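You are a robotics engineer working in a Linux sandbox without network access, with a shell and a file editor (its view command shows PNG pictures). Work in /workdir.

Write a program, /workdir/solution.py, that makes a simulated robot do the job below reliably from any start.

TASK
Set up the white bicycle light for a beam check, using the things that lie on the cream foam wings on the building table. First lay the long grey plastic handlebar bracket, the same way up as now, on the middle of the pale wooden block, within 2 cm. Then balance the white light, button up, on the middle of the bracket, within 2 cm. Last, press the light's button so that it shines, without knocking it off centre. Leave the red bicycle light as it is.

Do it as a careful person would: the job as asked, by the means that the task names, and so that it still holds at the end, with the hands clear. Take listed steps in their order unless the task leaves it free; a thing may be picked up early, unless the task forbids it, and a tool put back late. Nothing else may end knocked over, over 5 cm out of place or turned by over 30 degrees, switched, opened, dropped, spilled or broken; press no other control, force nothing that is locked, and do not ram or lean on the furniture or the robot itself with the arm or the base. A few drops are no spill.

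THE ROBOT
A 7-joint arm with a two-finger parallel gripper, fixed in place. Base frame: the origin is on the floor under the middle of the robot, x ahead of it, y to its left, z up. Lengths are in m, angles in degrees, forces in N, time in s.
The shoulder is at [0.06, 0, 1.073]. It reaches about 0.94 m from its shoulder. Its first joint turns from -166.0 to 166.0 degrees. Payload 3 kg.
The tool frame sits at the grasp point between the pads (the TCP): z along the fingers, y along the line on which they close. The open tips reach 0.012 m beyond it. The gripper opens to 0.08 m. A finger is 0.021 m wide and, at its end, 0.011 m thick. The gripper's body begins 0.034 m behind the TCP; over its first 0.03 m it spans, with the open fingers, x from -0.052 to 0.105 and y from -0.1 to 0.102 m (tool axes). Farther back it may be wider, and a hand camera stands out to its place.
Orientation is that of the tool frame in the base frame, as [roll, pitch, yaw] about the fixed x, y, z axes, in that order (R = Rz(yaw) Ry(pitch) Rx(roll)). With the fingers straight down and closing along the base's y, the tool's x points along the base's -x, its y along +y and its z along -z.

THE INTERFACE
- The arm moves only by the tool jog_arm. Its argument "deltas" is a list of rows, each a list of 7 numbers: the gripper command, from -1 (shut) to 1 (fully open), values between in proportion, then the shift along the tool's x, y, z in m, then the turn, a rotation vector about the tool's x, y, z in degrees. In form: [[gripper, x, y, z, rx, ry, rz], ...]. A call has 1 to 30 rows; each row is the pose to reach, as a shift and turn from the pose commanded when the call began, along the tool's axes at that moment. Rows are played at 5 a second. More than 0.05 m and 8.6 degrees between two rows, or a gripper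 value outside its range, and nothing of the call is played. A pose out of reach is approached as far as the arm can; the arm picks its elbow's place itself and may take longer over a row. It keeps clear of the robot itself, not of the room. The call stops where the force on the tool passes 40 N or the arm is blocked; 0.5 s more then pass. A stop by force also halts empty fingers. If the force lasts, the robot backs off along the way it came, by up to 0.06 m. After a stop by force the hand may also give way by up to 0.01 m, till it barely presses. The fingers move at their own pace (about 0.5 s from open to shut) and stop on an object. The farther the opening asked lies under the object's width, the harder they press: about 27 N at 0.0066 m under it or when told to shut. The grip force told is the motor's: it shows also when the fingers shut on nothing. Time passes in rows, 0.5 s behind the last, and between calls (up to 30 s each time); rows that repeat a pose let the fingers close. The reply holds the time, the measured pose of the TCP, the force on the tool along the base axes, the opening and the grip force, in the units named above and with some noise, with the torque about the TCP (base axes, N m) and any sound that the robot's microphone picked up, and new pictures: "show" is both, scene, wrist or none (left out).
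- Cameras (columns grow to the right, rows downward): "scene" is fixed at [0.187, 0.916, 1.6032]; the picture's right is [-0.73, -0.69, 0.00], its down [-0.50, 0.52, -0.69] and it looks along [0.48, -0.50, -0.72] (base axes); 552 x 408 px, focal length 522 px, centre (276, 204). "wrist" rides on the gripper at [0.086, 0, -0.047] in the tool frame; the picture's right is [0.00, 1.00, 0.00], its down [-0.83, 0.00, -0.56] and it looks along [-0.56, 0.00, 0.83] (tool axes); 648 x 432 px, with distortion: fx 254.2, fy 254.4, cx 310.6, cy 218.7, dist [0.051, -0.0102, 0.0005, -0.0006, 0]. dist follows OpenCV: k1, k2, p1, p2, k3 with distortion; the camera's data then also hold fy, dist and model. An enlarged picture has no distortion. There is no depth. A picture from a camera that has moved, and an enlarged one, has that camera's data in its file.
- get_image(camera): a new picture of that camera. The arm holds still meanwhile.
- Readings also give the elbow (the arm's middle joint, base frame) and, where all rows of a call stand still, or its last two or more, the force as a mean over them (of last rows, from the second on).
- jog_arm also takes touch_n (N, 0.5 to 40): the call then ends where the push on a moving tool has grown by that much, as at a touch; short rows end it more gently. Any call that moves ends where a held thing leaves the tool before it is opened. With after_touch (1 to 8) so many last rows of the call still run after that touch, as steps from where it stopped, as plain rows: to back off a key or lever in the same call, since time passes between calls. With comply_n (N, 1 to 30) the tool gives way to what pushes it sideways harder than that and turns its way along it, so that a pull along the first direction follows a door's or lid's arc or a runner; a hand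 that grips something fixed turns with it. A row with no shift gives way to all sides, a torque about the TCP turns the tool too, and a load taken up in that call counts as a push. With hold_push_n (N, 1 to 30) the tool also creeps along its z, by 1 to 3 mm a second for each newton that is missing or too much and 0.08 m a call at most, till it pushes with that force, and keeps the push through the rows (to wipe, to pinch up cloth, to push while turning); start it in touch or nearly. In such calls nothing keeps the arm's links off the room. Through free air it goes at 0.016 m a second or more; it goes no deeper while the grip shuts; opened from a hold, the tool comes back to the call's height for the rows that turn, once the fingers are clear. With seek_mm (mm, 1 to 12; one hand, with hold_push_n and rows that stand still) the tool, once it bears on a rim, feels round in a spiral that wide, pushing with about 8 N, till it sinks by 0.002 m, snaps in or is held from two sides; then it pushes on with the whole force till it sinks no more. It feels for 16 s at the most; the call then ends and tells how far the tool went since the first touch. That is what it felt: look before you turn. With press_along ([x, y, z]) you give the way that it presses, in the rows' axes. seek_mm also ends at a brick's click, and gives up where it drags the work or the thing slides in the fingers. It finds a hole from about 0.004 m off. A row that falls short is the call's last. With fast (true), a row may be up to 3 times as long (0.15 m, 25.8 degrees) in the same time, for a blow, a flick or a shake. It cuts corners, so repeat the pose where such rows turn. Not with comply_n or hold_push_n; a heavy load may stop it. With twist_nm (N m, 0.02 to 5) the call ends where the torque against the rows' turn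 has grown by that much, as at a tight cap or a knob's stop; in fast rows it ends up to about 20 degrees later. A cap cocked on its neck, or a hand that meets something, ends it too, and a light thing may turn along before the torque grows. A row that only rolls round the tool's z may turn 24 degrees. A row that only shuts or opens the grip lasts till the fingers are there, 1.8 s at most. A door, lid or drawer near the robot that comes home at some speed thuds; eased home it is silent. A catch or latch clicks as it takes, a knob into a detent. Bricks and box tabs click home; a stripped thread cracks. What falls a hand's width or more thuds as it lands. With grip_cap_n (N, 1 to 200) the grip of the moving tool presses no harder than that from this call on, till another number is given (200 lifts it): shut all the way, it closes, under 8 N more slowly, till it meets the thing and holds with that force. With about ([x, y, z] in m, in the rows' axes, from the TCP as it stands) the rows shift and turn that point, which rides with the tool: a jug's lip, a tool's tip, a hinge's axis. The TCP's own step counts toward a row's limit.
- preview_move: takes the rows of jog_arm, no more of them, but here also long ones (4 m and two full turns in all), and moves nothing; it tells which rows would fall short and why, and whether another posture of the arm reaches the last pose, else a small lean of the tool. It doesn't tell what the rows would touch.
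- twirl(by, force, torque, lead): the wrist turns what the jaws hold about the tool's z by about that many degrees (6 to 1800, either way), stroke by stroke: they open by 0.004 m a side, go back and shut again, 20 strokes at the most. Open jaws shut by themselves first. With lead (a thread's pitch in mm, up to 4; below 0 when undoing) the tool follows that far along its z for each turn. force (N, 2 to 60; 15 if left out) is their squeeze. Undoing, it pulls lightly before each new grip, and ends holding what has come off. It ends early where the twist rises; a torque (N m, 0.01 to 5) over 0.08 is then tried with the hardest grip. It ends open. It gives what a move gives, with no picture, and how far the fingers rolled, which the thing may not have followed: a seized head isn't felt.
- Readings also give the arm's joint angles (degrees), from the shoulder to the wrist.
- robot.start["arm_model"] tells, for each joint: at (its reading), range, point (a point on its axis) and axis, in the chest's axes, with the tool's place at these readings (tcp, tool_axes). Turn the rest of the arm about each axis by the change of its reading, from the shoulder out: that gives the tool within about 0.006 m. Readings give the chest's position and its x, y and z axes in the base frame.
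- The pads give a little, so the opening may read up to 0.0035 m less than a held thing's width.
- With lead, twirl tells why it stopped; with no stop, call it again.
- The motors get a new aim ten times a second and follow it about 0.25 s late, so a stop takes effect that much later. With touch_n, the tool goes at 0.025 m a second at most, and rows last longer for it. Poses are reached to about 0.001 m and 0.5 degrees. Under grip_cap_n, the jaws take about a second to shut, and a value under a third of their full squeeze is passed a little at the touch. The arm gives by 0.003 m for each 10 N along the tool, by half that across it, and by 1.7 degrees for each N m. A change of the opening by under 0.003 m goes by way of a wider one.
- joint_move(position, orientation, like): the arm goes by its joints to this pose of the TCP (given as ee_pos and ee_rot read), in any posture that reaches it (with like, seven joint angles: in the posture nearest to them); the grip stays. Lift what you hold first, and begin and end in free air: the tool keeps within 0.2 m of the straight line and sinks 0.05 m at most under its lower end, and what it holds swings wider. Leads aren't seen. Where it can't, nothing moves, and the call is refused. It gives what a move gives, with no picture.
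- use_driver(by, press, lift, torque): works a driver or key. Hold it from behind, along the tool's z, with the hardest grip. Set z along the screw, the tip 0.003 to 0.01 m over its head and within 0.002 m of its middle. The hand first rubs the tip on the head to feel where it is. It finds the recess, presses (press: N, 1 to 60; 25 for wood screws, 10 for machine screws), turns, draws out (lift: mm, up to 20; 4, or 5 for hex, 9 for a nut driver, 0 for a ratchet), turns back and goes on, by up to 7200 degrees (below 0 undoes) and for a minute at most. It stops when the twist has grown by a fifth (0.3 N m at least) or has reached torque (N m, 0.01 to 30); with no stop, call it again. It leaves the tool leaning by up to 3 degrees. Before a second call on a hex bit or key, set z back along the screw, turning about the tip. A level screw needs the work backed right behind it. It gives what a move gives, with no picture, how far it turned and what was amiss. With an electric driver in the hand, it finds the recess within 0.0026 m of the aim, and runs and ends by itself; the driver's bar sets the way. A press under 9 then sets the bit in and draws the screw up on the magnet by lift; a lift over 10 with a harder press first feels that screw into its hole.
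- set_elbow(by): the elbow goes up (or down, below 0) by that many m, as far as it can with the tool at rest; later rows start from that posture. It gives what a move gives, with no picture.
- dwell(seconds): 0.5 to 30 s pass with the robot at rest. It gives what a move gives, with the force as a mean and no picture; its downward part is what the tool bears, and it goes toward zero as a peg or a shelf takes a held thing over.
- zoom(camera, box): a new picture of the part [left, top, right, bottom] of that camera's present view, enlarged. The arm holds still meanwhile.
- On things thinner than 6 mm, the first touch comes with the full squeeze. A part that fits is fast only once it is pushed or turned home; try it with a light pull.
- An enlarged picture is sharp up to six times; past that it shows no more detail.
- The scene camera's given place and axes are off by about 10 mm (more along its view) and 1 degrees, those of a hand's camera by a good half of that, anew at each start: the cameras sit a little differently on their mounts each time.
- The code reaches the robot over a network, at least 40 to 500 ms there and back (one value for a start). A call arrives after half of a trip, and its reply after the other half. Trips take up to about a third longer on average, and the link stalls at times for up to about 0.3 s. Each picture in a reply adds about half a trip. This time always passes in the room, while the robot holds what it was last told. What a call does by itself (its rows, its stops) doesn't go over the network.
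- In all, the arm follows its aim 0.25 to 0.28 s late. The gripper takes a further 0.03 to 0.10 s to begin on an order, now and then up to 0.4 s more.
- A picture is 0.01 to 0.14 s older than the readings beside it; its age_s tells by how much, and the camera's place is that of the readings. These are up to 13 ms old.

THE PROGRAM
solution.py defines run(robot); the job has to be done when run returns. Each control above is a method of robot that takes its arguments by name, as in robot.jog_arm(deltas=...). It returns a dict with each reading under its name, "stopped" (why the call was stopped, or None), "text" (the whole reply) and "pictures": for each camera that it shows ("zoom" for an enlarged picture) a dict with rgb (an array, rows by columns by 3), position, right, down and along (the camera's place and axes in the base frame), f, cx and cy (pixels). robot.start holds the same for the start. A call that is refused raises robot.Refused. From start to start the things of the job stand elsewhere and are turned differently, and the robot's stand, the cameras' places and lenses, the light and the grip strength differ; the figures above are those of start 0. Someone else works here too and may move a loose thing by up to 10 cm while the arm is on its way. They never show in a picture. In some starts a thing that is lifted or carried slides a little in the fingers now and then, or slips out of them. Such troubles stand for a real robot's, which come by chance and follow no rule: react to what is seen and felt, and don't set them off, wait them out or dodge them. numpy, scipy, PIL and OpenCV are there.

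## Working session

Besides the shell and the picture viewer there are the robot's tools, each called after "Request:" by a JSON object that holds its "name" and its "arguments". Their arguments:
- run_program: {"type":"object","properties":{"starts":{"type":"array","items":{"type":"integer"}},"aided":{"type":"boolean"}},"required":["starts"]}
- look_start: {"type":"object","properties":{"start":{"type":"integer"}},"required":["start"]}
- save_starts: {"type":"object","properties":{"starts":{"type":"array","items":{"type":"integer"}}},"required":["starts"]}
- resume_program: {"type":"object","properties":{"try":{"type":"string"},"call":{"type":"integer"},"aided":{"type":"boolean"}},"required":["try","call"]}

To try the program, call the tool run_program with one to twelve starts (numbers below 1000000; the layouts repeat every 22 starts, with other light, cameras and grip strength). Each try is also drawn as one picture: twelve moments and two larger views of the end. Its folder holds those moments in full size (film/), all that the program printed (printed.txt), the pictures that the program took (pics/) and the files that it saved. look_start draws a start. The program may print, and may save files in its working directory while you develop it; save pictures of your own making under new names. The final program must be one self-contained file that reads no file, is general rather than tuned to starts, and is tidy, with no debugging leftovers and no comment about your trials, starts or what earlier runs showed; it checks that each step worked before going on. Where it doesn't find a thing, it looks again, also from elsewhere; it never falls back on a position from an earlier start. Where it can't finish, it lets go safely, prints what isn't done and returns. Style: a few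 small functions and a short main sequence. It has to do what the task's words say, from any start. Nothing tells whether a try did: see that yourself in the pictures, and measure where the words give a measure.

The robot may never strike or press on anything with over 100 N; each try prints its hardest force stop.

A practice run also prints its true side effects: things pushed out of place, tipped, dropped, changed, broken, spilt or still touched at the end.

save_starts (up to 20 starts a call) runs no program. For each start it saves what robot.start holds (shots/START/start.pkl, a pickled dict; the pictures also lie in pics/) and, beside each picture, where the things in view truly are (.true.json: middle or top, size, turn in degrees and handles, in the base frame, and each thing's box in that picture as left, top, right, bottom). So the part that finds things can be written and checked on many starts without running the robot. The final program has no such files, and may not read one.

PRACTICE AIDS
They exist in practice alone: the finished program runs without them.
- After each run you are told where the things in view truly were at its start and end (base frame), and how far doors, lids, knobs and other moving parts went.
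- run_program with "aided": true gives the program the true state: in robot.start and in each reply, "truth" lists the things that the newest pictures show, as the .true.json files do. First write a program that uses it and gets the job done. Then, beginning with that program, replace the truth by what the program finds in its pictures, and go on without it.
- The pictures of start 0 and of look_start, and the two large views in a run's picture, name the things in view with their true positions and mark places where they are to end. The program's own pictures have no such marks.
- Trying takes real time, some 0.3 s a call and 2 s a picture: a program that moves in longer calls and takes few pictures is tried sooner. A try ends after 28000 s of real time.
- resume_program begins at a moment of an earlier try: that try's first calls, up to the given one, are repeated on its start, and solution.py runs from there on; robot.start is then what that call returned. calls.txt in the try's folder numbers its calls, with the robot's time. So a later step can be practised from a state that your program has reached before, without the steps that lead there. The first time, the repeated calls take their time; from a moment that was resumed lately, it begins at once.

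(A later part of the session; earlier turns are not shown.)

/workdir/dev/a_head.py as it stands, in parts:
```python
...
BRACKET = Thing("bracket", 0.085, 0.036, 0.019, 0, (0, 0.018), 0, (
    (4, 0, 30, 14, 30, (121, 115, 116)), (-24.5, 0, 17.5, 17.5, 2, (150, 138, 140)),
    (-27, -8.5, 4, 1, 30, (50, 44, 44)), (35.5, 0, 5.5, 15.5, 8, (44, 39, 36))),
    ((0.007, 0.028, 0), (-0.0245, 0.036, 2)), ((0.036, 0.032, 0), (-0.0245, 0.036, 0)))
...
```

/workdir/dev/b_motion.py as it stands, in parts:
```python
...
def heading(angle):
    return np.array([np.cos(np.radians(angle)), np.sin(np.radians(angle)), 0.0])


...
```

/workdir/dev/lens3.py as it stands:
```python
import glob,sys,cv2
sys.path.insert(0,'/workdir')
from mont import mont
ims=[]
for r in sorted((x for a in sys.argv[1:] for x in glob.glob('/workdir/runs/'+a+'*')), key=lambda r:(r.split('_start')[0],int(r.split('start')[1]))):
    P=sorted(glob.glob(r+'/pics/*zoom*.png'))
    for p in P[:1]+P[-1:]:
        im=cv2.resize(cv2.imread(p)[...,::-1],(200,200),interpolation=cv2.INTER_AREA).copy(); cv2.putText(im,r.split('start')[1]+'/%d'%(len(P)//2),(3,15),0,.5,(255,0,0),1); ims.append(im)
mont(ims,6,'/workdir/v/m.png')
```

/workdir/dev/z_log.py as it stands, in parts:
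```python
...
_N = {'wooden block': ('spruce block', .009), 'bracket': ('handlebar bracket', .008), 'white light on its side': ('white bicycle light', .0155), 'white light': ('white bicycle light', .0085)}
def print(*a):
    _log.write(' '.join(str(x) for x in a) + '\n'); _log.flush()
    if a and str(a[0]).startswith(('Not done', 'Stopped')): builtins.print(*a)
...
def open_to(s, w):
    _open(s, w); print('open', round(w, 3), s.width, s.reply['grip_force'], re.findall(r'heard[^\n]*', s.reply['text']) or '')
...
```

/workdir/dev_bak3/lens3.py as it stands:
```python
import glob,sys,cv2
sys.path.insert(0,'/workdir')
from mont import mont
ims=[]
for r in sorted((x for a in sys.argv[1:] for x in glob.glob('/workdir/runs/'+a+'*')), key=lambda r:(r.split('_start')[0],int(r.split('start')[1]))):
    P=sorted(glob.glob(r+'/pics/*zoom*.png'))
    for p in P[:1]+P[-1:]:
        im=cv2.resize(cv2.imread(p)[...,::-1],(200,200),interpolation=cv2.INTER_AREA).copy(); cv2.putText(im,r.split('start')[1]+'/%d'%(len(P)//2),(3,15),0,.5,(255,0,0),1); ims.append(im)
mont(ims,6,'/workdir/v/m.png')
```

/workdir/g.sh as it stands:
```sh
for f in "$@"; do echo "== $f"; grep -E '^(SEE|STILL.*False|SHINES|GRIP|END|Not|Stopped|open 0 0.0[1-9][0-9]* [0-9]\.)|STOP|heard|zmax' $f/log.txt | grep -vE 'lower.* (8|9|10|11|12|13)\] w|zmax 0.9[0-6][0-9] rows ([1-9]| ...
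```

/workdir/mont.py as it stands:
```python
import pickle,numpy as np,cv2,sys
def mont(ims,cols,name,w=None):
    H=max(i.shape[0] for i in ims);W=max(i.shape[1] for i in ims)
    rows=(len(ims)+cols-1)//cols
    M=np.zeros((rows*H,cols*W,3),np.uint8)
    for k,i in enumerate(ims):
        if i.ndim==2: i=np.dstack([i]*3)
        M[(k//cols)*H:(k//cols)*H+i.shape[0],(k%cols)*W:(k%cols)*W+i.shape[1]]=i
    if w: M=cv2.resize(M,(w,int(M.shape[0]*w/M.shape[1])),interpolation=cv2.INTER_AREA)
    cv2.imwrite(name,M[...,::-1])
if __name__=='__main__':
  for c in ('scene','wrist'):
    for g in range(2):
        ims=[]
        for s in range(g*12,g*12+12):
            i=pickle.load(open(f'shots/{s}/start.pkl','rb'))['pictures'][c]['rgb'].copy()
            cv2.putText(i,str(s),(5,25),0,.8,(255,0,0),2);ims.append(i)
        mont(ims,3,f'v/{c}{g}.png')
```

Request:
{"name": "run_program", "arguments": {"starts": [9,12,13,14,18,19], "aided": true}}

```text
start 9: the program ran to its end; ended at 249 s after 139 calls; force stops 0; side effects: none; picture: runs/037_start9/film.png
truly, at the start (base frame, m): handlebar bracket middle [0.392, 0.693, 0.902], turned -90.0 degrees; spruce block middle [0.704, 0.452, 0.9], turned -14.0 degrees; white bicycle light middle [0.46, 0.457, 0.899], turned -83.0 degrees; white light button middle [0.461, 0.455, 0.909], slid to -0.0 (shut 0.0, open 0.001); red battery lead middle [0.105, 0.389, 0.922], turned to -0.3 degrees (shut -70.0, open 70.0); red battery lead middle [0.149, 0.414, 0.925], turned to -0.0 degrees (shut -80.0, open 80.0); silver battery pack marked 5 middle [0.022, 0.386, 0.91], turned -92.0 degrees; black battery lead middle [0.109, 0.38, 0.915], turned to -0.2 degrees (shut -70.0, open 70.0); black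 battery lead middle [0.133, 0.407, 0.913], turned to -0.0 degrees (shut -80.0, open 80.0); balance lead middle [0.119, 0.381, 0.905], turned to -0.1 degrees (shut -80.0, open 80.0); silver battery pack marked 7 middle [0.06, 0.538, 0.903], turned -88.0 degrees; balance lead middle [0.15, 0.532, 0.914], turned to -0.0 degrees (shut -80.0, open 80.0); black battery lead middle [0.139, 0.521, 0.906], turned to -0.2 degrees (shut -70.0, open 70.0); black battery lead middle [0.172, 0.489, 0.903], turned to 0.0 degrees (shut -80.0, open 80.0); red battery lead middle [0.164, 0.485, 0.897], turned to 0.0 degrees (shut -80.0, open 80.0); black battery lead middle [0.179, 0.416, 0.902], turned to 0.0 degrees (shut -80.0, open 80.0)
truly, at the end (base frame, m): handlebar bracket middle [0.707, 0.454, 0.92], turned -151.0 degrees; spruce block middle [0.704, 0.452, 0.9], turned -14.0 degrees; white bicycle light middle [0.707, 0.455, 0.939], turned -152.0 degrees; white light button middle [0.704, 0.454, 0.949], slid to -0.0 (shut 0.0, open 0.001); rubber strap middle [0.657, 0.432, 0.935], turned to 0.9 degrees (shut -85.0, open 85.0); foam wing middle [0.289, 0.482, 0.884], turned -90.0 degrees; white battery pack middle [0.344, 0.54, 0.904], turned -88.0 degrees; red light button middle [0.675, 0.7, 0.91], slid to -0.0 (shut 0.0, open 0.001); red bicycle light middle [0.672, 0.7, 0.9], turned 0.0 degrees; rubber strap middle [0.727, 0.681, 0.896], turned to 0.2 degrees (shut -85.0, open 85.0); blue battery pack middle [0.293, 0.379, 0.915], turned -96.0 degrees; fibreboard building board middle [0.373, 0.605, 0.874], turned -90.0 degrees; blue battery pack middle [0.303, 0.657, 0.914], turned -94.0 degrees; black battery lead middle [0.217, 0.381, 0.898], turned to -0.9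 degrees (shut -70.0, open 70.0); balance lead middle [0.202, 0.374, 0.91], turned to -0.6 degrees (shut -80.0, open 80.0); foam wing middle [0.285, 0.738, 0.883], turned -90.0 degrees
truly, parts that move: white light button slides from 0 (shut) to 1 (open) mm: -0 at the start, -0 to -0 on the way, -0 at the end; red battery lead turns from -70 (shut) to 70 (open) degrees: -0.3 at the start, -0.3 to -0.3 on the way, -0.3 at the end; red battery lead turns from -80 (shut) to 80 (open) degrees: -0 at the start, -0 to -0 on the way, -0 at the end; black battery lead turns from -70 (shut) to 70 (open) degrees: -0.2 at the start, -0.2 to -0.2 on the way, -0.2 at the end; black battery lead turns from -80 (shut) to 80 (open) degrees: -0 at the start, -0 to -0 on the way, -0 at the end; balance lead turns from -80 (shut) to 80 (open) degrees: -0.1 at the start, -0.1 to -0.1 on the way, -0.1 at the end; balance lead turns from -80 (shut) to 80 (open) degrees: -0 at the start, -0 to -0 on the way, -0 at the end; black battery lead turns from -70 (shut) to 70 (open) degrees: -0.2 at the start, -0.2 to -0.2 on the way, -0.2 at the end

start 12: the program ran to its end; ended at 394 s after 203 calls; force stops 0; side effects: none; picture: runs/037_start12/film.png
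truly, at the start (base frame, m): handlebar bracket middle [0.602, 0.751, 0.897], turned -90.0 degrees; spruce block middle [0.789, 0.417, 0.899], turned 179.0 degrees; white bicycle light middle [0.338, 0.427, 0.897], turned -37.0 degrees; white light button middle [0.34, 0.426, 0.907], slid to -0.0 (shut 0.0, open 0.001); blue battery pack middle [0.343, 0.329, 0.915], turned -96.0 degrees; rubber strap middle [0.379, 0.391, 0.894], turned to 0.2 degrees (shut -85.0, open 85.0); balance lead middle [0.252, 0.324, 0.911], turned to -0.1 degrees (shut -80.0, open 80.0); foam wing middle [0.339, 0.432, 0.884], turned -90.0 degrees; red battery lead middle [0.264, 0.345, 0.9], turned to -0.5 degrees (shut -70.0, open 70.0); black battery lead middle [0.267, 0.331, 0.898], turned to -0.3 degrees (shut -70.0, open 70.0); white battery pack middle [0.394, 0.489, 0.904], turned -88.0 degrees; red battery lead middle [0.199, 0.364, 0.925], turned to -0.0 degrees (shut -80.0, open 80.0); black battery lead middle [0.229, 0.366, 0.902], turned to 0.0 degrees (shut -80.0, open 80.0); black battery lead middle [0.313, 0.479, 0.892], turned to -0.4 degrees (shut -70.0, open 70.0); red battery lead middle [0.309, 0.484, 0.893], turned to -0.6 degrees (shut -70.0, open 70.0); balance lead middle [0.277, 0.485, 0.9], turned to -0.9 degrees (shut -80.0, open 80.0)
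truly, at the end (base frame, m): handlebar bracket middle [0.788, 0.419, 0.919], turned -156.0 degrees; spruce block middle [0.789, 0.417, 0.899], turned 179.0 degrees; white bicycle light middle [0.788, 0.42, 0.938], turned -156.0 degrees; white light button middle [0.785, 0.419, 0.948], slid to -0.0 (shut 0.0, open 0.001); rubber strap middle [0.737, 0.402, 0.934], turned to 0.3 degrees (shut -85.0, open 85.0); red light button middle [0.725, 0.65, 0.91], slid to -0.0 (shut 0.0, open 0.001); red bicycle light middle [0.722, 0.65, 0.9], turned 0.0 degrees; rubber strap middle [0.777, 0.631, 0.896], turned to 0.2 degrees (shut -85.0, open 85.0); foam wing middle [0.339, 0.432, 0.884], turned -90.0 degrees; white battery pack middle [0.394, 0.491, 0.904], turned -88.0 degrees; blue battery pack middle [0.343, 0.329, 0.915], turned -96.0 degrees; fibreboard building board middle [0.423, 0.555, 0.874], turned -90.0 degrees; black battery lead middle [0.313, 0.48, 0.892], turned to -0.5 degrees (shut -70.0, open 70.0); red battery lead middle [0.309, 0.485, 0.893], turned to -1.0 degrees (shut -70.0, open 70.0); blue battery pack middle [0.353, 0.607, 0.914], turned -94.0 degrees; balance lead middle [0.277, 0.486, 0.899], turned to -2.1 degrees (shut -80.0, open 80.0)
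truly, parts that move: white light button slides from 0 (shut) to 1 (open) mm: -0 at the start, -0 to -0 on the way, -0 at the end; rubber strap turns from -85 (shut) to 85 (open) degrees: 0.2 at the start, 0.2 to 0.2 on the way, 0.2 at the end; balance lead turns from -80 (shut) to 80 (open) degrees: -0.1 at the start, -0.5 to -0.1 on the way, -0.5 at the end; red battery lead turns from -70 (shut) to 70 (open) degrees: -0.5 at the start, -0.6 to -0.5 on the way, -0.6 at the end; black battery lead turns from -70 (shut) to 70 (open) degrees: -0.3 at the start, -0.9 to -0.3 on the way, -0.9 at the end; red battery lead turns from -80 (shut) to 80 (open) degrees: -0 at the start, -0 to -0 on the way, -0 at the end; black battery lead turns from -80 (shut) to 80 (open) degrees: 0 at the start, 0 to 0 on the way, 0 at the end; black battery lead turns from -70 (shut) to 70 (open) degrees: -0.4 at the start, -0.4 to -0.4 on the way, -0.4 at the end

start 13: the program ran to its end; ended at 251 s after 126 calls; force stops 0; side effects: none; picture: runs/037_start13/film.png
truly, at the start (base frame, m): handlebar bracket middle [0.391, 0.647, 0.902], turned -90.0 degrees; spruce block middle [0.572, 0.484, 0.896], turned 1.0 degrees; white bicycle light middle [0.471, 0.33, 0.903], turned 1.0 degrees; white light button middle [0.474, 0.331, 0.912], slid to -0.0 (shut 0.0, open 0.001); red battery lead middle [0.149, 0.364, 0.925], turned to -0.0 degrees (shut -80.0, open 80.0); red battery lead middle [0.105, 0.339, 0.922], turned to -0.3 degrees (shut -70.0, open 70.0); black battery lead middle [0.133, 0.357, 0.913], turned to -0.0 degrees (shut -80.0, open 80.0); black battery lead middle [0.109, 0.33, 0.915], turned to -0.2 degrees (shut -70.0, open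 70.0); balance lead middle [0.202, 0.324, 0.911], turned to -0.1 degrees (shut -80.0, open 80.0); balance lead middle [0.119, 0.331, 0.905], turned to -0.1 degrees (shut -80.0, open 80.0); black battery lead middle [0.179, 0.366, 0.902], turned to 0.0 degrees (shut -80.0, open 80.0); red battery lead middle [0.214, 0.345, 0.9], turned to -0.5 degrees (shut -70.0, open 70.0); red battery lead middle [0.169, 0.388, 0.894], turned to 0.0 degrees (shut -80.0, open 80.0); black battery lead middle [0.217, 0.331, 0.898], turned to -0.3 degrees (shut -70.0, open 70.0); black battery lead middle [0.172, 0.439, 0.903], turned to 0.0 degrees (shut -80.0, open 80.0); balance lead middle [0.15, 0.482, 0.914], turned to -0.0 degrees (shut -80.0, open 80.0)
truly, at the end (base frame, m): handlebar bracket middle [0.572, 0.485, 0.916], turned -141.0 degrees; spruce block middle [0.572, 0.484, 0.896], turned 1.0 degrees; white bicycle light middle [0.57, 0.485, 0.934], turned -140.0 degrees; white light button middle [0.567, 0.483, 0.944], slid to -0.0 (shut 0.0, open 0.001); rubber strap middle [0.526, 0.453, 0.934], turned to -5.2 degrees (shut -85.0, open 85.0); white battery pack middle [0.344, 0.49, 0.904], turned -88.0 degrees; foam wing middle [0.289, 0.432, 0.884], turned -90.0 degrees; blue battery pack middle [0.293, 0.329, 0.915], turned -96.0 degrees; black battery lead middle [0.263, 0.479, 0.892], turned to -0.5 degrees (shut -70.0, open 70.0); fibreboard building board middle [0.373, 0.555, 0.874], turned -90.0 degrees; blue battery pack middle [0.303, 0.607, 0.914], turned -94.0 degrees; red battery lead middle [0.259, 0.484, 0.893], turned to -1.0 degrees (shut -70.0, open 70.0); balance lead middle [0.227, 0.485, 0.899], turned to -1.9 degrees (shut -80.0, open 80.0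); black battery lead middle [0.208, 0.475, 0.89], turned to 0.0 degrees (shut -80.0, open 80.0); foam wing middle [0.285, 0.688, 0.883], turned -90.0 degrees; red battery lead middle [0.198, 0.493, 0.889], turned to 0.0 degrees (shut -80.0, open 80.0)
truly, parts that move: white light button slides from 0 (shut) to 1 (open) mm: -0 at the start, -0 to -0 on the way, -0 at the end; red battery lead turns from -80 (shut) to 80 (open) degrees: -0 at the start, -0 to -0 on the way, -0 at the end; red battery lead turns from -70 (shut) to 70 (open) degrees: -0.3 at the start, -0.3 to -0.3 on the way, -0.3 at the end; black battery lead turns from -80 (shut) to 80 (open) degrees: -0 at the start, -0 to -0 on the way, -0 at the end; black battery lead turns from -70 (shut) to 70 (open) degrees: -0.2 at the start, -0.2 to -0.2 on the way, -0.2 at the end; balance lead turns from -80 (shut) to 80 (open) degrees: -0.1 at the start, -0.7 to -0.1 on the way, -0.7 at the end; balance lead turns from -80 (shut) to 80 (open) degrees: -0.1 at the start, -0.1 to -0.1 on the way, -0.1 at the end; black battery lead turns from -80 (shut) to 80 (open) degrees: 0 at the start, 0 to 0 on the way, 0 at the end

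start 14: the program ran to its end; ended at 335 s after 165 calls; force stops 0; side effects: none; picture: runs/037_start14/film.png
truly, at the start (base frame, m): handlebar bracket middle [0.576, 0.758, 0.897], turned -90.0 degrees; spruce block middle [0.698, 0.448, 0.898], turned 173.0 degrees; white bicycle light middle [0.625, 0.329, 0.903], turned 5.0 degrees; white light button middle [0.628, 0.329, 0.913], slid to -0.0 (shut 0.0, open 0.001); blue battery pack middle [0.293, 0.329, 0.915], turned -96.0 degrees; foam wing middle [0.289, 0.432, 0.884], turned -90.0 degrees; white battery pack middle [0.344, 0.49, 0.904], turned -88.0 degrees; balance lead middle [0.202, 0.324, 0.911], turned to -0.1 degrees (shut -80.0, open 80.0); red battery lead middle [0.214, 0.345, 0.9], turned to -0.5 degrees (shut -70.0, open 70.0); balance lead middle [0.227, 0.485, 0.9], turned to -0.9 degrees (shut -80.0, open 80.0); black battery lead middle [0.179, 0.366, 0.902], turned to 0.0 degrees (shut -80.0, open 80.0); red battery lead middle [0.149, 0.364, 0.925], turned to -0.0 degrees (shut -80.0, open 80.0); black battery lead middle [0.208, 0.475, 0.89], turned to 0.0 degrees (shut -80.0, open 80.0); red battery lead middle [0.169, 0.388, 0.894], turned to 0.0 degrees (shut -80.0, open 80.0); black battery lead middle [0.172, 0.439, 0.903], turned to 0.0 degrees (shut -80.0, open 80.0); black battery lead middle [0.133, 0.357, 0.913], turned to -0.0 degrees (shut -80.0, open 80.0)
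truly, at the end (base frame, m): handlebar bracket middle [0.7, 0.453, 0.918], turned 31.0 degrees; spruce block middle [0.698, 0.448, 0.898], turned 173.0 degrees; white bicycle light middle [0.701, 0.456, 0.935], turned -153.0 degrees; white light button middle [0.699, 0.456, 0.945], slid to -0.0 (shut 0.0, open 0.001); rubber strap middle [0.65, 0.435, 0.931], turned to 5.9 degrees (shut -85.0, open 85.0); red light button middle [0.675, 0.65, 0.91], slid to -0.0 (shut 0.0, open 0.001); red bicycle light middle [0.672, 0.649, 0.9], turned 0.0 degrees; foam wing middle [0.289, 0.432, 0.884], turned -90.0 degrees; rubber strap middle [0.727, 0.63, 0.896], turned to 0.2 degrees (shut -85.0, open 85.0); white battery pack middle [0.344, 0.49, 0.904], turned -88.0 degrees; blue battery pack middle [0.293, 0.329, 0.915], turned -96.0 degrees; fibreboard building board middle [0.372, 0.555, 0.874], turned -90.0 degrees; blue battery pack middle [0.303, 0.606, 0.914], turned -94.0 degrees; foam wing middle [0.285, 0.687, 0.883], turned -90.0 degrees; balance lead middle [0.227, 0.485, 0.899], turned to -1.8 degrees (shut -80.0, open 80.0); red battery lead middle [0.214, 0.345, 0.9], turned to -0.6 degrees (shut -70.0, open 70.0)
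truly, parts that move: white light button slides from 0 (shut) to 1 (open) mm: -0 at the start, -0 to -0 on the way, -0 at the end; balance lead turns from -80 (shut) to 80 (open) degrees: -0.1 at the start, -0.6 to -0.1 on the way, -0.6 at the end; red battery lead turns from -70 (shut) to 70 (open) degrees: -0.5 at the start, -0.5 to -0.5 on the way, -0.5 at the end; balance lead turns from -80 (shut) to 80 (open) degrees: -0.9 at the start, -1.7 to -0.9 on the way, -1.7 at the end; black battery lead turns from -80 (shut) to 80 (open) degrees: 0 at the start, 0 to 0 on the way, 0 at the end; red battery lead turns from -80 (shut) to 80 (open) degrees: -0 at the start, -0 to -0 on the way, -0 at the end; black battery lead turns from -80 (shut) to 80 (open) degrees: 0 at the start, 0 to 0 on the way, 0 at the end; red battery lead turns from -80 (shut) to 80 (open) degrees: 0 at the start, 0 to 0 on the way, 0 at the end

start 18: the program ran to its end; ended at 282 s after 146 calls; force stops 0; side effects: none; picture: runs/037_start18/film.png
truly, at the start (base frame, m): handlebar bracket middle [0.572, 0.726, 0.901], turned -90.0 degrees; spruce block middle [0.753, 0.501, 0.898], turned -169.0 degrees; white bicycle light middle [0.558, 0.391, 0.902], turned -82.0 degrees; white light button middle [0.559, 0.389, 0.912], slid to -0.0 (shut 0.0, open 0.001); rubber strap middle [0.562, 0.337, 0.895], turned to 9.5 degrees (shut -85.0, open 85.0); blue battery pack middle [0.343, 0.379, 0.915], turned -96.0 degrees; balance lead middle [0.252, 0.374, 0.911], turned to -0.1 degrees (shut -80.0, open 80.0); red battery lead middle [0.264, 0.395, 0.9], turned to -0.5 degrees (shut -70.0, open 70.0)
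truly, at the end (base frame, m): handlebar bracket middle [0.752, 0.501, 0.918], turned -150.0 degrees; spruce block middle [0.753, 0.501, 0.898], turned -169.0 degrees; white bicycle light middle [0.748, 0.501, 0.937], turned -148.0 degrees; white light button middle [0.746, 0.5, 0.946], slid to -0.0 (shut 0.0, open 0.001); rubber strap middle [0.7, 0.475, 0.933], turned to -0.1 degrees (shut -85.0, open 85.0); foam wing middle [0.339, 0.482, 0.884], turned -90.0 degrees; white battery pack middle [0.394, 0.54, 0.904], turned -88.0 degrees; red light button middle [0.725, 0.701, 0.91], slid to -0.0 (shut 0.0, open 0.001); red bicycle light middle [0.722, 0.7, 0.9], turned 0.0 degrees; blue battery pack middle [0.343, 0.379, 0.915], turned -96.0 degrees; rubber strap middle [0.777, 0.681, 0.896], turned to 0.2 degrees (shut -85.0, open 85.0); fibreboard building board middle [0.422, 0.605, 0.874], turned -90.0 degrees; blue battery pack middle [0.353, 0.657, 0.914], turned -94.0 degrees; balance lead middle [0.277, 0.535, 0.899], turned to -1.9 degrees (shut -80.0, open 80.0); red battery lead middle [0.264, 0.395, 0.9], turned to -0.6 degrees (shut -70.0, open 70.0); foam wing middle [0.335, 0.738, 0.883], turned -90.0 degrees
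truly, parts that move: white light button slides from 0 (shut) to 1 (open) mm: -0 at the start, -0 to -0 on the way, -0 at the end; rubber strap turns from -85 (shut) to 85 (open) degrees: 9.5 at the start, -7.2 to 9.5 on the way, 0.2 at the end; balance lead turns from -80 (shut) to 80 (open) degrees: -0.1 at the start, -1.9 to -0.1 on the way, -1.9 at the end; red battery lead turns from -70 (shut) to 70 (open) degrees: -0.5 at the start, -0.6 to -0.2 on the way, -0.6 at the end; red battery lead turns from -80 (shut) to 80 (open) degrees: -0 at the start, -0 to -0 on the way, -0 at the end; balance lead turns from -80 (shut) to 80 (open) degrees: -1 at the start, -1.9 to -1 on the way, -1.9 at the end; black battery lead turns from -80 (shut) to 80 (open) degrees: 0 at the start, 0 to 0 on the way, 0 at the end; balance lead turns from -80 (shut) to 80 (open) degrees: -0.1 at the start, -0.7 to -0.1 on the way, -0.7 at the end

start 19: the program ran to its end; ended at 311 s after 166 calls; force stops 0; side effects: none; picture: runs/037_start19/film.png
truly, at the start (base frame, m): handlebar bracket middle [0.766, -0.566, 0.897], turned 180.0 degrees; spruce block middle [0.427, -0.789, 0.899], turned -103.0 degrees; white bicycle light middle [0.467, -0.454, 0.896], turned -139.0 degrees; white light button middle [0.466, -0.456, 0.906], slid to -0.0 (shut 0.0, open 0.001); rubber strap middle [0.424, -0.487, 0.893], turned to 0.2 degrees (shut -85.0, open 85.0); blue battery pack middle [0.329, -0.293, 0.915], turned 174.0 degrees; foam wing middle [0.432, -0.289, 0.884], turned 180.0 degrees; white battery pack middle [0.489, -0.344, 0.904], turned -178.0 degrees; black battery lead middle [0.479, -0.263, 0.892], turned to -0.4 degrees (shut -70.0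, open 70.0); red battery lead middle [0.484, -0.259, 0.893], turned to -0.6 degrees (shut -70.0, open 70.0); red battery lead middle [0.345, -0.214, 0.9], turned to -0.5 degrees (shut -70.0, open 70.0); black battery lead middle [0.331, -0.217, 0.898], turned to -0.3 degrees (shut -70.0, open 70.0); balance lead middle [0.324, -0.202, 0.911], turned to -0.1 degrees (shut -80.0, open 80.0); balance lead middle [0.485, -0.227, 0.9], turned to -0.9 degrees (shut -80.0, open 80.0); black battery lead middle [0.366, -0.179, 0.902], turned to 0.0 degrees (shut -80.0, open 80.0); black battery lead middle [0.475, -0.209, 0.89], turned to 0.0 degrees (shut -80.0, open 80.0)
truly, at the end (base frame, m): handlebar bracket middle [0.431, -0.79, 0.919], turned 111.0 degrees; spruce block middle [0.428, -0.789, 0.899], turned -103.0 degrees; white bicycle light middle [0.432, -0.791, 0.937], turned 113.0 degrees; white light button middle [0.432, -0.789, 0.947], slid to -0.0 (shut 0.0, open 0.001); rubber strap middle [0.414, -0.74, 0.935], turned to -3.6 degrees (shut -85.0, open 85.0); red light button middle [0.65, -0.675, 0.91], slid to -0.0 (shut 0.0, open 0.001); rubber strap middle [0.631, -0.727, 0.896], turned to 0.2 degrees (shut -85.0, open 85.0); red bicycle light middle [0.65, -0.672, 0.9], turned -90.0 degrees; foam wing middle [0.432, -0.289, 0.884], turned 180.0 degrees; white battery pack middle [0.489, -0.344, 0.904], turned -178.0 degrees; blue battery pack middle [0.329, -0.293, 0.915], turned 174.0 degrees; fibreboard building board middle [0.555, -0.373, 0.874], turned 180.0 degrees; blue battery pack middle [0.607, -0.304, 0.914], turned 176.0 degrees
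truly, parts that move: white light button slides from 0 (shut) to 1 (open) mm: -0 at the start, -0 to -0 on the way, -0 at the end; rubber strap turns from -85 (shut) to 85 (open) degrees: 0.2 at the start, 0.1 to 4.6 on the way, 0.2 at the end; black battery lead turns from -70 (shut) to 70 (open) degrees: -0.4 at the start, -0.5 to -0.4 on the way, -0.5 at the end; red battery lead turns from -70 (shut) to 70 (open) degrees: -0.6 at the start, -0.9 to -0.6 on the way, -0.9 at the end; red battery lead turns from -70 (shut) to 70 (open) degrees: -0.5 at the start, -0.6 to -0.5 on the way, -0.6 at the end; black battery lead turns from -70 (shut) to 70 (open) degrees: -0.3 at the start, -0.3 to -0.3 on the way, -0.3 at the end; balance lead turns from -80 (shut) to 80 (open) degrees: -0.1 at the start, -0.3 to -0.1 on the way, -0.3 at the end; balance lead turns from -80 (shut) to 80 (open) degrees: -0.9 at the start, -1.3 to -0.9 on the way, -1.3 at the end
```

```bash
cd /workdir && sh g.sh runs/037*; python3 dev/lens3.py 037
```

```text
== runs/037_start12
SEE woode 74 [1 2 0] -1;SEE white 84 [0 2 1] 1;SEE brack 79 [0 2 1] 0
GRIP None liked 14
GRIP [.602 .717 .906] az 429 skew -21 turn 180 lean 35 liked 0;set_down [.567 .667 .89 ] az 54 ln 35 e [-1 1 23] w .0301 29.9 TOUCH ;SEE brack 81 [1 1 0] 1
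GRIP [.587 .697 .908] az 418 skew 0 turn 180 lean 35 liked 14;carry [.733 .393 .94 ] az 25 ln 35 e [1 0 -1] w .0274 29.7 zmax .940 rows 13 ;carry [.783 .416 .94 ] az 25 ln 35 e [1 0 1] w .027 29.5 zmax .940 rows 13 ;SEE brack 88 [0 1 1] 0
GRIP [.332 .433 .906] az 504 skew 0 turn 180 lean 15 liked 16;take [.332 .433 .906] az 144 ln 15 e [1 0 13] w .048 .1 TOUCH ;SEE white 83 [0 2 1] -1
GRIP [.338 .429 .905] az 502 skew 0 turn 180 lean -5 liked 16;take [.338 .429 .905] az 142 ln -5 e [1 0 16] w .0481 .1 TOUCH ;SEE white 85 [0 1 1] 1
GRIP [.338 .428 .904] az 310 skew -14 turn 0 lean 0 liked 16;carry [.619 .423 .932] az -143 ln 0 e [1 0 -1] w .029 30.4 zmax .952 rows 25 ;set_down [.62 .423 .89 ] az -143 ln 0 e [0 1 16] w .029 29.6 TOUCH ;SEE white 88 [0 2 0] 0
GRIP [.622 .427 .906] az 398 skew 0 turn 180 lean 15 liked 16;carry [.689 .375 .94 ] az 24 ln 15 e [0 0 0] w .0293 30.6 zmax .940 rows 5 ;carry [.739 .397 .96 ] az 24 ln 15 e [0 -1 0] w .0293 29.9 zmax .960 rows 3 ;carry [.789 .42 .96 ] az 24 ln 15 e [0 0 -1] w .0293 30.4 zmax .960 rows 13 ;SEE white 84 [1 1 0] 3 | woode 76 [.789 .418 .91 ] 178 err [0 1 2] -1;SHINES -.04;click'];SHINES .62;SEE white 85 [1 2 0] 0 | woode 73 [.791 .419 .91 ] 178 err [2 2 2] -1;
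== runs/037_start13
SEE woode 78 [-1 0 -1] -3;SEE white 80 [-2 0 -1] -1;SEE brack 87 [-1 -1 0] 0
GRIP [.39 .639 .906] az 443 skew -7 turn 180 lean 0 liked 0;carry [.522 .446 .936] az 38 ln 0 e [-1 -2 0] w .0272 33.7 zmax .958 rows 10 ;carry [.565 .48 .936] az 38 ln 0 e [0 1 0] w .0272 33.5 zmax .936 rows 13 ;SEE brack 86 [-2 -1 0] -1 | woode 79 [.571 .484 .904] 0 err [-1 0 -1] -1
GRIP [.469 .33 .908] az 180 skew 0 turn 180 lean 0 liked 0;carry [.484 .417 .936] az 38 ln 0 e [0 -1 0] w .0297 33.5 zmax .936 rows 37 ;carry [.528 .45 .956] az 38 ln 0 e [0 0 0] w .0296 33.5 zmax .956 rows 3 ;carry [.571 .484 .956] az 38 ln 0 e [0 0 -1] w .0296 33.9 zmax .956 rows 13 ;SEE white 79 [-1 0 -1] 0 | woode 56 [.572 .485 .906] 0 err [0 1 1] -1;SHINES -.01;click'];SHINES .48;SEE white 83 [-2 -1 0] 0 | woode 56 [.571 .486 .904] 2 err [-1 2 -1] 1;
== runs/037_start14
SEE woode 76 [0 3 1] -3;SEE white 79 [-1 2 -1] 1;SEE brack 82 [-1 2 -1] 0
GRIP None liked 0
GRIP [.575 .724 .904] az 436 skew -14 turn 180 lean 35 liked 0;set_down [.54 .674 .89 ] az 61 ln 35 e [0 0 16] w .0318 24.7 TOUCH ;SEE brack 84 [-1 1 1] -1
GRIP [.548 .704 .908] az 430 skew 0 turn 180 lean 35 liked 0;carry [.645 .42 .938] az 33 ln 35 e [-8 24 0] w .0 16.6 zmax .968 rows 12 STOP : the held thing left the to ;SEE white 68 [-1 2 -1] 3 | brack 64 [.597 .562 .908] 230 err [0 -2 -1] 0 tilt 7 | woode 84 [.696 .448 .906] 172 err [-2 0 -1] -1;SEE brack 79 [-1 1 -1] 0 tilt 7 | woode 71 [.696 .45 .904] 170 err [-2 2 -3] -3
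GRIP [.592 .56 .905] az 230 skew 0 turn 0 lean 5 liked 0;carry [.657 .427 .938] az 30 ln 5 e [-1 0 0] w .0276 23.8 zmax .938 rows 23 ;carry [.704 .455 .938] az 31 ln 5 e [-1 1 0] w .0276 24.5 zmax .938 rows 13 ;SEE brack 84 [0 2 0] -1
GRIP [.624 .331 .908] az 186 skew 0 turn 180 lean 0 liked 0;carry [.605 .4 .938] az 30 ln 0 e [0 0 1] w .0297 24.4 zmax .982 rows 40 ;carry [.652 .428 .958] az 30 ln 0 e [-1 1 0] w .0297 25.1 zmax .958 rows 3 ;carry [.7 .455 .958] az 30 ln 0 e [-1 0 -1] w .0297 24.3 zmax .958 rows 13 ;SEE white 86 [-1 2 1] 1;SHINES -.09;click'];SHINES .62;SEE white 89 [-1 2 -1] -1 | woode 55 [.698 .456 .908] 352 err [0 8 1] 179;
== runs/037_start18
SEE woode 75 [-2 0 1] -1;SEE white 86 [0 1 0] 0;SEE brack 81 [-1 0 1] 0
GRIP [.571 .719 .91 ] az 436 skew -14 turn 180 lean 35 liked 18;carry [.698 .469 .938] az 31 ln 35 e [-1 0 1] w .0272 30.2 zmax .938 rows 11 ;carry [.745 .497 .938] az 31 ln 35 e [0 0 0] w .0272 30.4 zmax .938 rows 13 ;SEE brack 89 [-2 0 0] 0
GRIP [.558 .392 .911] az 278 skew 0 turn 0 lean 20 liked 18;STILL white light False .08 err [56 -6 0] -42;SEE white 83 [-1 0 0] 1;SEE white 83 [-1 0 0] -1
GRIP [.501 .399 .911] az 498 skew 0 turn 180 lean 20 liked 18;carry [.655 .446 .939] az 30 ln 20 e [0 0 0] w .0292 30.7 zmax .939 rows 35 ;carry [.702 .473 .958] az 30 ln 20 e [0 0 -1] w .0292 30.1 zmax .958 rows 3 ;carry [.75 .501 .958] az 30 ln 20 e [0 0 0] w .0292 30.3 zmax .958 rows 13 ;SEE white 83 [0 0 -1] 3 | woode 75 [.752 .502 .906] 190 err [-1 1 -1] -1;SHINES -.04;click'];SHINES .56;SEE white 84 [0 0 -1] 2 | woode 57 [.752 .505 .906] 12 err [-1 4 -1] -179;
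== runs/037_start19
SEE woode 73 [3 0 0] -1;SEE white 84 [2 1 0] -1;SEE brack 80 [1 1 1] 0
GRIP [.76 -.565 .906] az 339 skew -21 turn 180 lean 35 liked 24;carry [.409 -.731 .94 ] az -70 ln 35 e [1 1 1] w .0269 43.8 zmax .940 rows 14 ;carry [.428 -.783 .94 ] az -70 ln 35 e [0 -1 0] w .0269 43.6 zmax .940 rows 13 ;lower [.428 -.783 .919] az -70 ln 35 e [0 -1 15] w .0269 43.8 TOUCH ;SEE brack 88 [1 2 1] 1 | woode 75 [.43 -.789 .908] 258 err [3 0 0] 1
GRIP [.469 -.453 .905] az 400 skew 0 turn 180 lean 25 liked 24;carry [.391 -.686 .938] az 69 ln 25 e [67 206 -6] w .0 32.9 zmax .938 rows 35 STOP the held thing left the too ;SEE white 86 [2 1 1] 0
GRIP [.475 -.45 .905] az 400 skew 0 turn 180 lean 25 liked 24;carry [.391 -.686 .938] az -68 ln 25 e [0 0 1] w .0289 45.0 zmax .938 rows 35 ;carry [.411 -.737 .96 ] az -68 ln 25 e [1 0 -2] w .0289 45.4 zmax .960 rows 3 ;carry [.432 -.788 .96 ] az -68 ln 25 e [-1 0 0] w .0289 45.0 zmax .960 rows 13 ;lower [.432 -.788 .938] az -68 ln 25 e [-1 0 17] w .0289 44.8 TOUCH ;SEE white 88 [1 1 1] 1 | woode 62 [.43 -.789 .91 ] 256 err [3 0 2] -1;SHINES .01;click, click'];SHINES .01;SEE white 89 [2 1 1] 1 | woode 62 [.431 -.79 .908] 256 err [4 -1 0] -1;SHINES .00;click'];SHINES .46;SEE white 88 [2 0 1] 1 | woode 58 [.431 -.789 .91 ] 258 err [3 0 2] 1;
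== runs/037_start9
SEE woode 78 [3 1 -1] -2;SEE white 90 [2 2 -1] -1;SEE brack 88 [2 1 2] 0 | woode 53 [.295 .83 .908] 182 err [-409 378 -1] -164
GRIP [.394 .687 .908] az 443 skew -7 turn 180 lean 0 liked 0;carry [.653 .422 .94 ] az 30 ln 0 e [3 1 0] w .0272 34.3 zmax .958 rows 15 ;carry [.701 .45 .94 ] az 30 ln 0 e [-1 0 -1] w .0272 34.6 zmax .940 rows 13 ;SEE brack 85 [1 2 0] -1 | woode 79 [.706 .454 .91 ] 344 err [2 2 1] -2
GRIP [.462 .459 .905] az 276 skew 0 turn 0 lean 5 liked 2;carry [.538 .458 .933] az -136 ln 5 e [0 0 1] w .0292 34.9 zmax .933 rows 8 ;set_down [.537 .458 .89 ] az -136 ln 5 e [1 0 15] w .0292 34.5 TOUCH ;SEE white 88 [1 2 -1] 0
GRIP [.539 .459 .905] az 404 skew 0 turn 180 lean 5 liked 2;carry [.61 .404 .94 ] az 28 ln 5 e [0 0 0] w .0292 35.0 zmax .940 rows 5 ;carry [.659 .43 .962] az 28 ln 5 e [0 0 1] w .0292 35.3 zmax .962 rows 3 ;carry [.708 .456 .962] az 28 ln 5 e [0 1 -1] w .0292 34.1 zmax .962 rows 13 ;SEE white 79 [2 2 -1] 4 | woode 60 [.706 .455 .91 ] 346 err [2 3 1] 0;SHINES -.03;click'];SHINES .53;SEE white 79 [1 1 -1] 0 | woode 61 [.706 .456 .908] 346 err [2 4 -1] 0;
```

View /workdir/v/m.png

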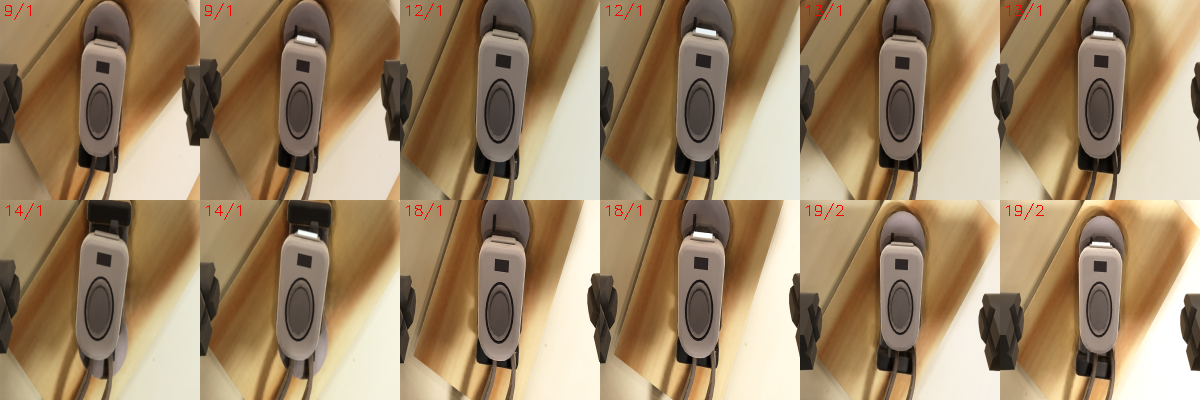

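```bash
cd /workdir && cat > dev/x6.py <<'E'

_carry = carry; _left = {}
def carry(hand, thing, grip, goal, known, strap, step=0.03):
    rng = np.random.default_rng(int(hand.reply['clock'] * 10))
    if step == 0.005 and _left.setdefault(thing, 2 if thing is BRACKET else 3):
        _left[thing] -= 1
        short = rng.uniform(0.06, 0.11) if thing is BRACKET else rng.uniform(0.028, 0.1)
        pos = np.array(goal[:3]) - heading(goal[3]) * short + heading(goal[3] + 90) * rng.uniform(-0.008, 0.008)
        _carry(hand, thing, grip, [*pos, *goal[3:]], known, strap, 0.01)
        hand.open_to(0.05); hand.dropped = True
        t = {x['name']: x for x in hand.robot.get_image(camera='scene')['truth'] + hand.robot.get_image(camera='wrist')['truth']}.get(_N[thing.name][0])
        print('END drop', thing.name, '%.3f' % short, t and (t['centre'], t['yaw'], 'TILT', t['tilt']))
        return False
    return _carry(hand, thing, grip, goal, known, strap, step)
E
cat dev/a_head.py dev/b_motion.py dev/c_see.py dev/d_job.py dev/z_log.py dev/x6.py > solution.py; sed -i 's/|STOP|heard|zmax/|STOP|heard|zmax (1|0.9[7-9])/' g.sh
```

```text
(no output)
```

Request:
{"name": "run_program", "arguments": {"starts": [2,5,21], "aided": true}}

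```text
start 2: the program ran to its end; ended at 488 s after 254 calls; force stops 0; side effects: none; picture: runs/038_start2/film.png
truly, at the start (base frame, m): handlebar bracket middle [0.454, 0.7, 0.902], turned -90.0 degrees; spruce block middle [0.779, 0.436, 0.901], turned -176.0 degrees; white bicycle light middle [0.451, 0.473, 0.898], turned -146.0 degrees; white light button middle [0.448, 0.472, 0.908], slid to -0.0 (shut 0.0, open 0.001); blue battery pack middle [0.293, 0.379, 0.915], turned -96.0 degrees; rubber strap middle [0.403, 0.446, 0.894], turned to 0.2 degrees (shut -85.0, open 85.0); balance lead middle [0.202, 0.374, 0.911], turned to -0.1 degrees (shut -80.0, open 80.0); foam wing middle [0.289, 0.482, 0.884], turned -90.0 degrees; red battery lead middle [0.214, 0.395, 0.9], turned to -0.5 degrees (shut -70.0, open 70.0); black battery lead middle [0.179, 0.416, 0.902], turned to 0.0 degrees (shut -80.0, open 80.0); red battery lead middle [0.149, 0.414, 0.925], turned to -0.0 degrees (shut -80.0, open 80.0)
truly, at the end (base frame, m): handlebar bracket middle [0.79, 0.447, 0.921], turned -151.0 degrees; spruce block middle [0.779, 0.437, 0.901], turned -176.0 degrees; white bicycle light middle [0.779, 0.441, 0.94], turned -150.0 degrees; white light button middle [0.777, 0.44, 0.95], slid to -0.0 (shut 0.0, open 0.001); rubber strap middle [0.73, 0.416, 0.935], turned to 4.7 degrees (shut -85.0, open 85.0); rubber strap middle [0.727, 0.681, 0.896], turned to 0.2 degrees (shut -85.0, open 85.0); red light button middle [0.675, 0.7, 0.91], slid to -0.0 (shut 0.0, open 0.001); red bicycle light middle [0.672, 0.7, 0.9], turned 0.0 degrees; foam wing middle [0.289, 0.482, 0.884], turned -90.0 degrees; white battery pack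 middle [0.344, 0.54, 0.904], turned -88.0 degrees; blue battery pack middle [0.293, 0.379, 0.915], turned -96.0 degrees
truly, parts that move: white light button slides from 0 (shut) to 1 (open) mm: -0 at the start, -0 to -0 on the way, -0 at the end; rubber strap turns from -85 (shut) to 85 (open) degrees: 0.2 at the start, 0.1 to 0.2 on the way, 0.1 at the end; balance lead turns from -80 (shut) to 80 (open) degrees: -0.1 at the start, -1.2 to -0 on the way, -1.2 at the end; red battery lead turns from -70 (shut) to 70 (open) degrees: -0.5 at the start, -0.6 to -0.5 on the way, -0.6 at the end; black battery lead turns from -80 (shut) to 80 (open) degrees: 0 at the start, 0 to 0 on the way, 0 at the end; red battery lead turns from -80 (shut) to 80 (open) degrees: -0 at the start, -0 to -0 on the way, -0 at the end; balance lead turns from -80 (shut) to 80 (open) degrees: -0.9 at the start, -1.5 to -0.9 on the way, -1.5 at the end; black battery lead turns from -80 (shut) to 80 (open) degrees: 0 at the start, 0 to 0 on the way, 0 at the end

start 5: the program ran to its end; ended at 474 s after 275 calls; force stops 0; side effects: none; picture: runs/038_start5/film.png
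truly, at the start (base frame, m): handlebar bracket middle [0.491, 0.633, 0.903], turned -90.0 degrees; spruce block middle [0.64, 0.41, 0.9], turned 0.0 degrees; white bicycle light middle [0.523, 0.338, 0.902], turned 97.0 degrees; white light button middle [0.522, 0.342, 0.912], slid to -0.0 (shut 0.0, open 0.001); white battery pack middle [0.344, 0.49, 0.904], turned -88.0 degrees; red battery lead middle [0.259, 0.484, 0.893], turned to -0.6 degrees (shut -70.0, open 70.0); black battery lead middle [0.263, 0.479, 0.892], turned to -0.4 degrees (shut -70.0, open 70.0); balance lead middle [0.227, 0.485, 0.9], turned to -0.9 degrees (shut -80.0, open 80.0); foam wing middle [0.289, 0.432, 0.884], turned -90.0 degrees; blue battery pack middle [0.293, 0.329, 0.915], turned -96.0 degrees; blue battery pack middle [0.303, 0.607, 0.914], turned -94.0 degrees; black battery lead middle [0.208, 0.475, 0.89], turned to 0.0 degrees (shut -80.0, open 80.0); red battery lead middle [0.198, 0.493, 0.89], turned to 0.0 degrees (shut -80.0, open 80.0); black battery lead middle [0.172, 0.439, 0.903], turned to 0.0 degrees (shut -80.0, open 80.0); fibreboard building board middle [0.372, 0.555, 0.874], turned -90.0 degrees; balance lead middle [0.15, 0.482, 0.914], turned to -0.0 degrees (shut -80.0, open 80.0)
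truly, at the end (base frame, m): handlebar bracket middle [0.644, 0.421, 0.919], turned 32.0 degrees; spruce block middle [0.643, 0.412, 0.899], turned -2.0 degrees; white bicycle light middle [0.643, 0.423, 0.937], turned -152.0 degrees; white light button middle [0.641, 0.423, 0.947], slid to -0.0 (shut 0.0, open 0.001); rubber strap middle [0.593, 0.401, 0.932], turned to 7.2 degrees (shut -85.0, open 85.0); foam wing middle [0.289, 0.432, 0.884], turned -90.0 degrees; white battery pack middle [0.344, 0.49, 0.904], turned -88.0 degrees; blue battery pack middle [0.293, 0.329, 0.915], turned -96.0 degrees; red light button middle [0.675, 0.651, 0.91], slid to -0.0 (shut 0.0, open 0.001); red bicycle light middle [0.672, 0.65, 0.9], turned 0.0 degrees; fibreboard building board middle [0.372, 0.555, 0.874], turned -90.0 degrees; blue battery pack middle [0.303, 0.607, 0.914], turned -94.0 degrees; rubber strap middle [0.727, 0.631, 0.896], turned to 0.2 degrees (shut -85.0, open 85.0); balance lead middle [0.227, 0.485, 0.898], turned to -3.2 degrees (shut -80.0, open 80.0); red battery lead middle [0.214, 0.345, 0.9], turned to -0.6 degrees (shut -70.0, open 70.0); balance lead middle [0.202, 0.324, 0.91], turned to -1.6 degrees (shut -80.0, open 80.0)
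truly, parts that move: white light button slides from 0 (shut) to 1 (open) mm: -0 at the start, -0 to -0 on the way, -0 at the end; red battery lead turns from -70 (shut) to 70 (open) degrees: -0.6 at the start, -1 to -0.6 on the way, -1 at the end; black battery lead turns from -70 (shut) to 70 (open) degrees: -0.4 at the start, -0.5 to -0.4 on the way, -0.5 at the end; balance lead turns from -80 (shut) to 80 (open) degrees: -0.9 at the start, -3.2 to -0.9 on the way, -3.2 at the end; black battery lead turns from -80 (shut) to 80 (open) degrees: 0 at the start, 0 to 0.1 on the way, 0.1 at the end; red battery lead turns from -80 (shut) to 80 (open) degrees: 0 at the start, 0 to 0 on the way, 0 at the end; black battery lead turns from -80 (shut) to 80 (open) degrees: 0 at the start, 0 to 0 on the way, 0 at the end; balance lead turns from -80 (shut) to 80 (open) degrees: -0 at the start, -0 to -0 on the way, -0 at the end

start 21: the program ran to its end; ended at 681 s after 379 calls; force stops 0; side effects: front light was dropped, not set down; picture: runs/038_start21/film.png
truly, at the start (base frame, m): handlebar bracket middle [0.511, 0.749, 0.9], turned -90.0 degrees; spruce block middle [0.759, 0.523, 0.897], turned -6.0 degrees; white bicycle light middle [0.454, 0.463, 0.898], turned 75.0 degrees; white light button middle [0.454, 0.467, 0.908], slid to -0.0 (shut 0.0, open 0.001); blue battery pack middle [0.343, 0.379, 0.915], turned -96.0 degrees; balance lead middle [0.252, 0.374, 0.911], turned to -0.1 degrees (shut -80.0, open 80.0); black battery lead middle [0.267, 0.381, 0.898], turned to -0.3 degrees (shut -70.0, open 70.0); red battery lead middle [0.264, 0.395, 0.9], turned to -0.5 degrees (shut -70.0, open 70.0); foam wing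 middle [0.339, 0.482, 0.884], turned -90.0 degrees; black battery lead middle [0.229, 0.416, 0.902], turned to 0.0 degrees (shut -80.0, open 80.0); red battery lead middle [0.199, 0.414, 0.925], turned to -0.0 degrees (shut -80.0, open 80.0); black battery lead middle [0.183, 0.407, 0.913], turned to -0.0 degrees (shut -80.0, open 80.0); red battery lead middle [0.219, 0.438, 0.894], turned to 0.0 degrees (shut -80.0, open 80.0); balance lead middle [0.168, 0.381, 0.905], turned to -0.1 degrees (shut -80.0, open 80.0); black battery lead middle [0.159, 0.38, 0.915], turned to -0.2 degrees (shut -70.0, open 70.0); red battery lead middle [0.155, 0.389, 0.922], turned to -0.3 degrees (shut -70.0, open 70.0)
truly, at the end (base frame, m): handlebar bracket middle [0.773, 0.547, 0.915], turned -147.0 degrees; spruce block middle [0.771, 0.533, 0.896], turned -7.0 degrees; white bicycle light middle [0.764, 0.463, 0.899], turned 171.0 degrees; white light button middle [0.761, 0.464, 0.909], slid to -0.0 (shut 0.0, open 0.001); rubber strap middle [0.711, 0.475, 0.893], turned to 0.2 degrees (shut -85.0, open 85.0); foam wing middle [0.339, 0.482, 0.884], turned -90.0 degrees; white battery pack middle [0.394, 0.54, 0.904], turned -88.0 degrees; red light button middle [0.725, 0.701, 0.91], slid to -0.0 (shut 0.0, open 0.001); red bicycle light middle [0.722, 0.7, 0.9], turned 0.0 degrees; blue battery pack middle [0.343, 0.379, 0.915], turned -96.0 degrees; rubber strap middle [0.777, 0.681, 0.896], turned to 0.2 degrees (shut -85.0, open 85.0); fibreboard building board middle [0.422, 0.605, 0.874], turned -90.0 degrees; black battery lead middle [0.313, 0.529, 0.892], turned to -0.5 degrees (shut -70.0, open 70.0); blue battery pack middle [0.353, 0.657, 0.914], turned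 -94.0 degrees; black battery lead middle [0.267, 0.381, 0.897], turned to -2.4 degrees (shut -70.0, open 70.0); red battery lead middle [0.264, 0.395, 0.9], turned to -0.6 degrees (shut -70.0, open 70.0)
truly, parts that move: white light button slides from 0 (shut) to 1 (open) mm: -0 at the start, -0 to -0 on the way, -0 at the end; balance lead turns from -80 (shut) to 80 (open) degrees: -0.1 at the start, -0.8 to -0.1 on the way, -0.8 at the end; black battery lead turns from -70 (shut) to 70 (open) degrees: -0.3 at the start, -2.4 to -0.3 on the way, -2.4 at the end; red battery lead turns from -70 (shut) to 70 (open) degrees: -0.5 at the start, -0.6 to -0.5 on the way, -0.6 at the end; black battery lead turns from -80 (shut) to 80 (open) degrees: 0 at the start, 0 to 0 on the way, 0 at the end; red battery lead turns from -80 (shut) to 80 (open) degrees: -0 at the start, -0 to -0 on the way, -0 at the end; black battery lead turns from -80 (shut) to 80 (open) degrees: -0 at the start, -0 to -0 on the way, -0 at the end; red battery lead turns from -80 (shut) to 80 (open) degrees: 0 at the start, 0 to 0 on the way, 0 at the end
Stopped: the white light does not stay on the bracket
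Not done: the white light is not on the middle of the bracket.
Not done: the white light is not switched on.
```

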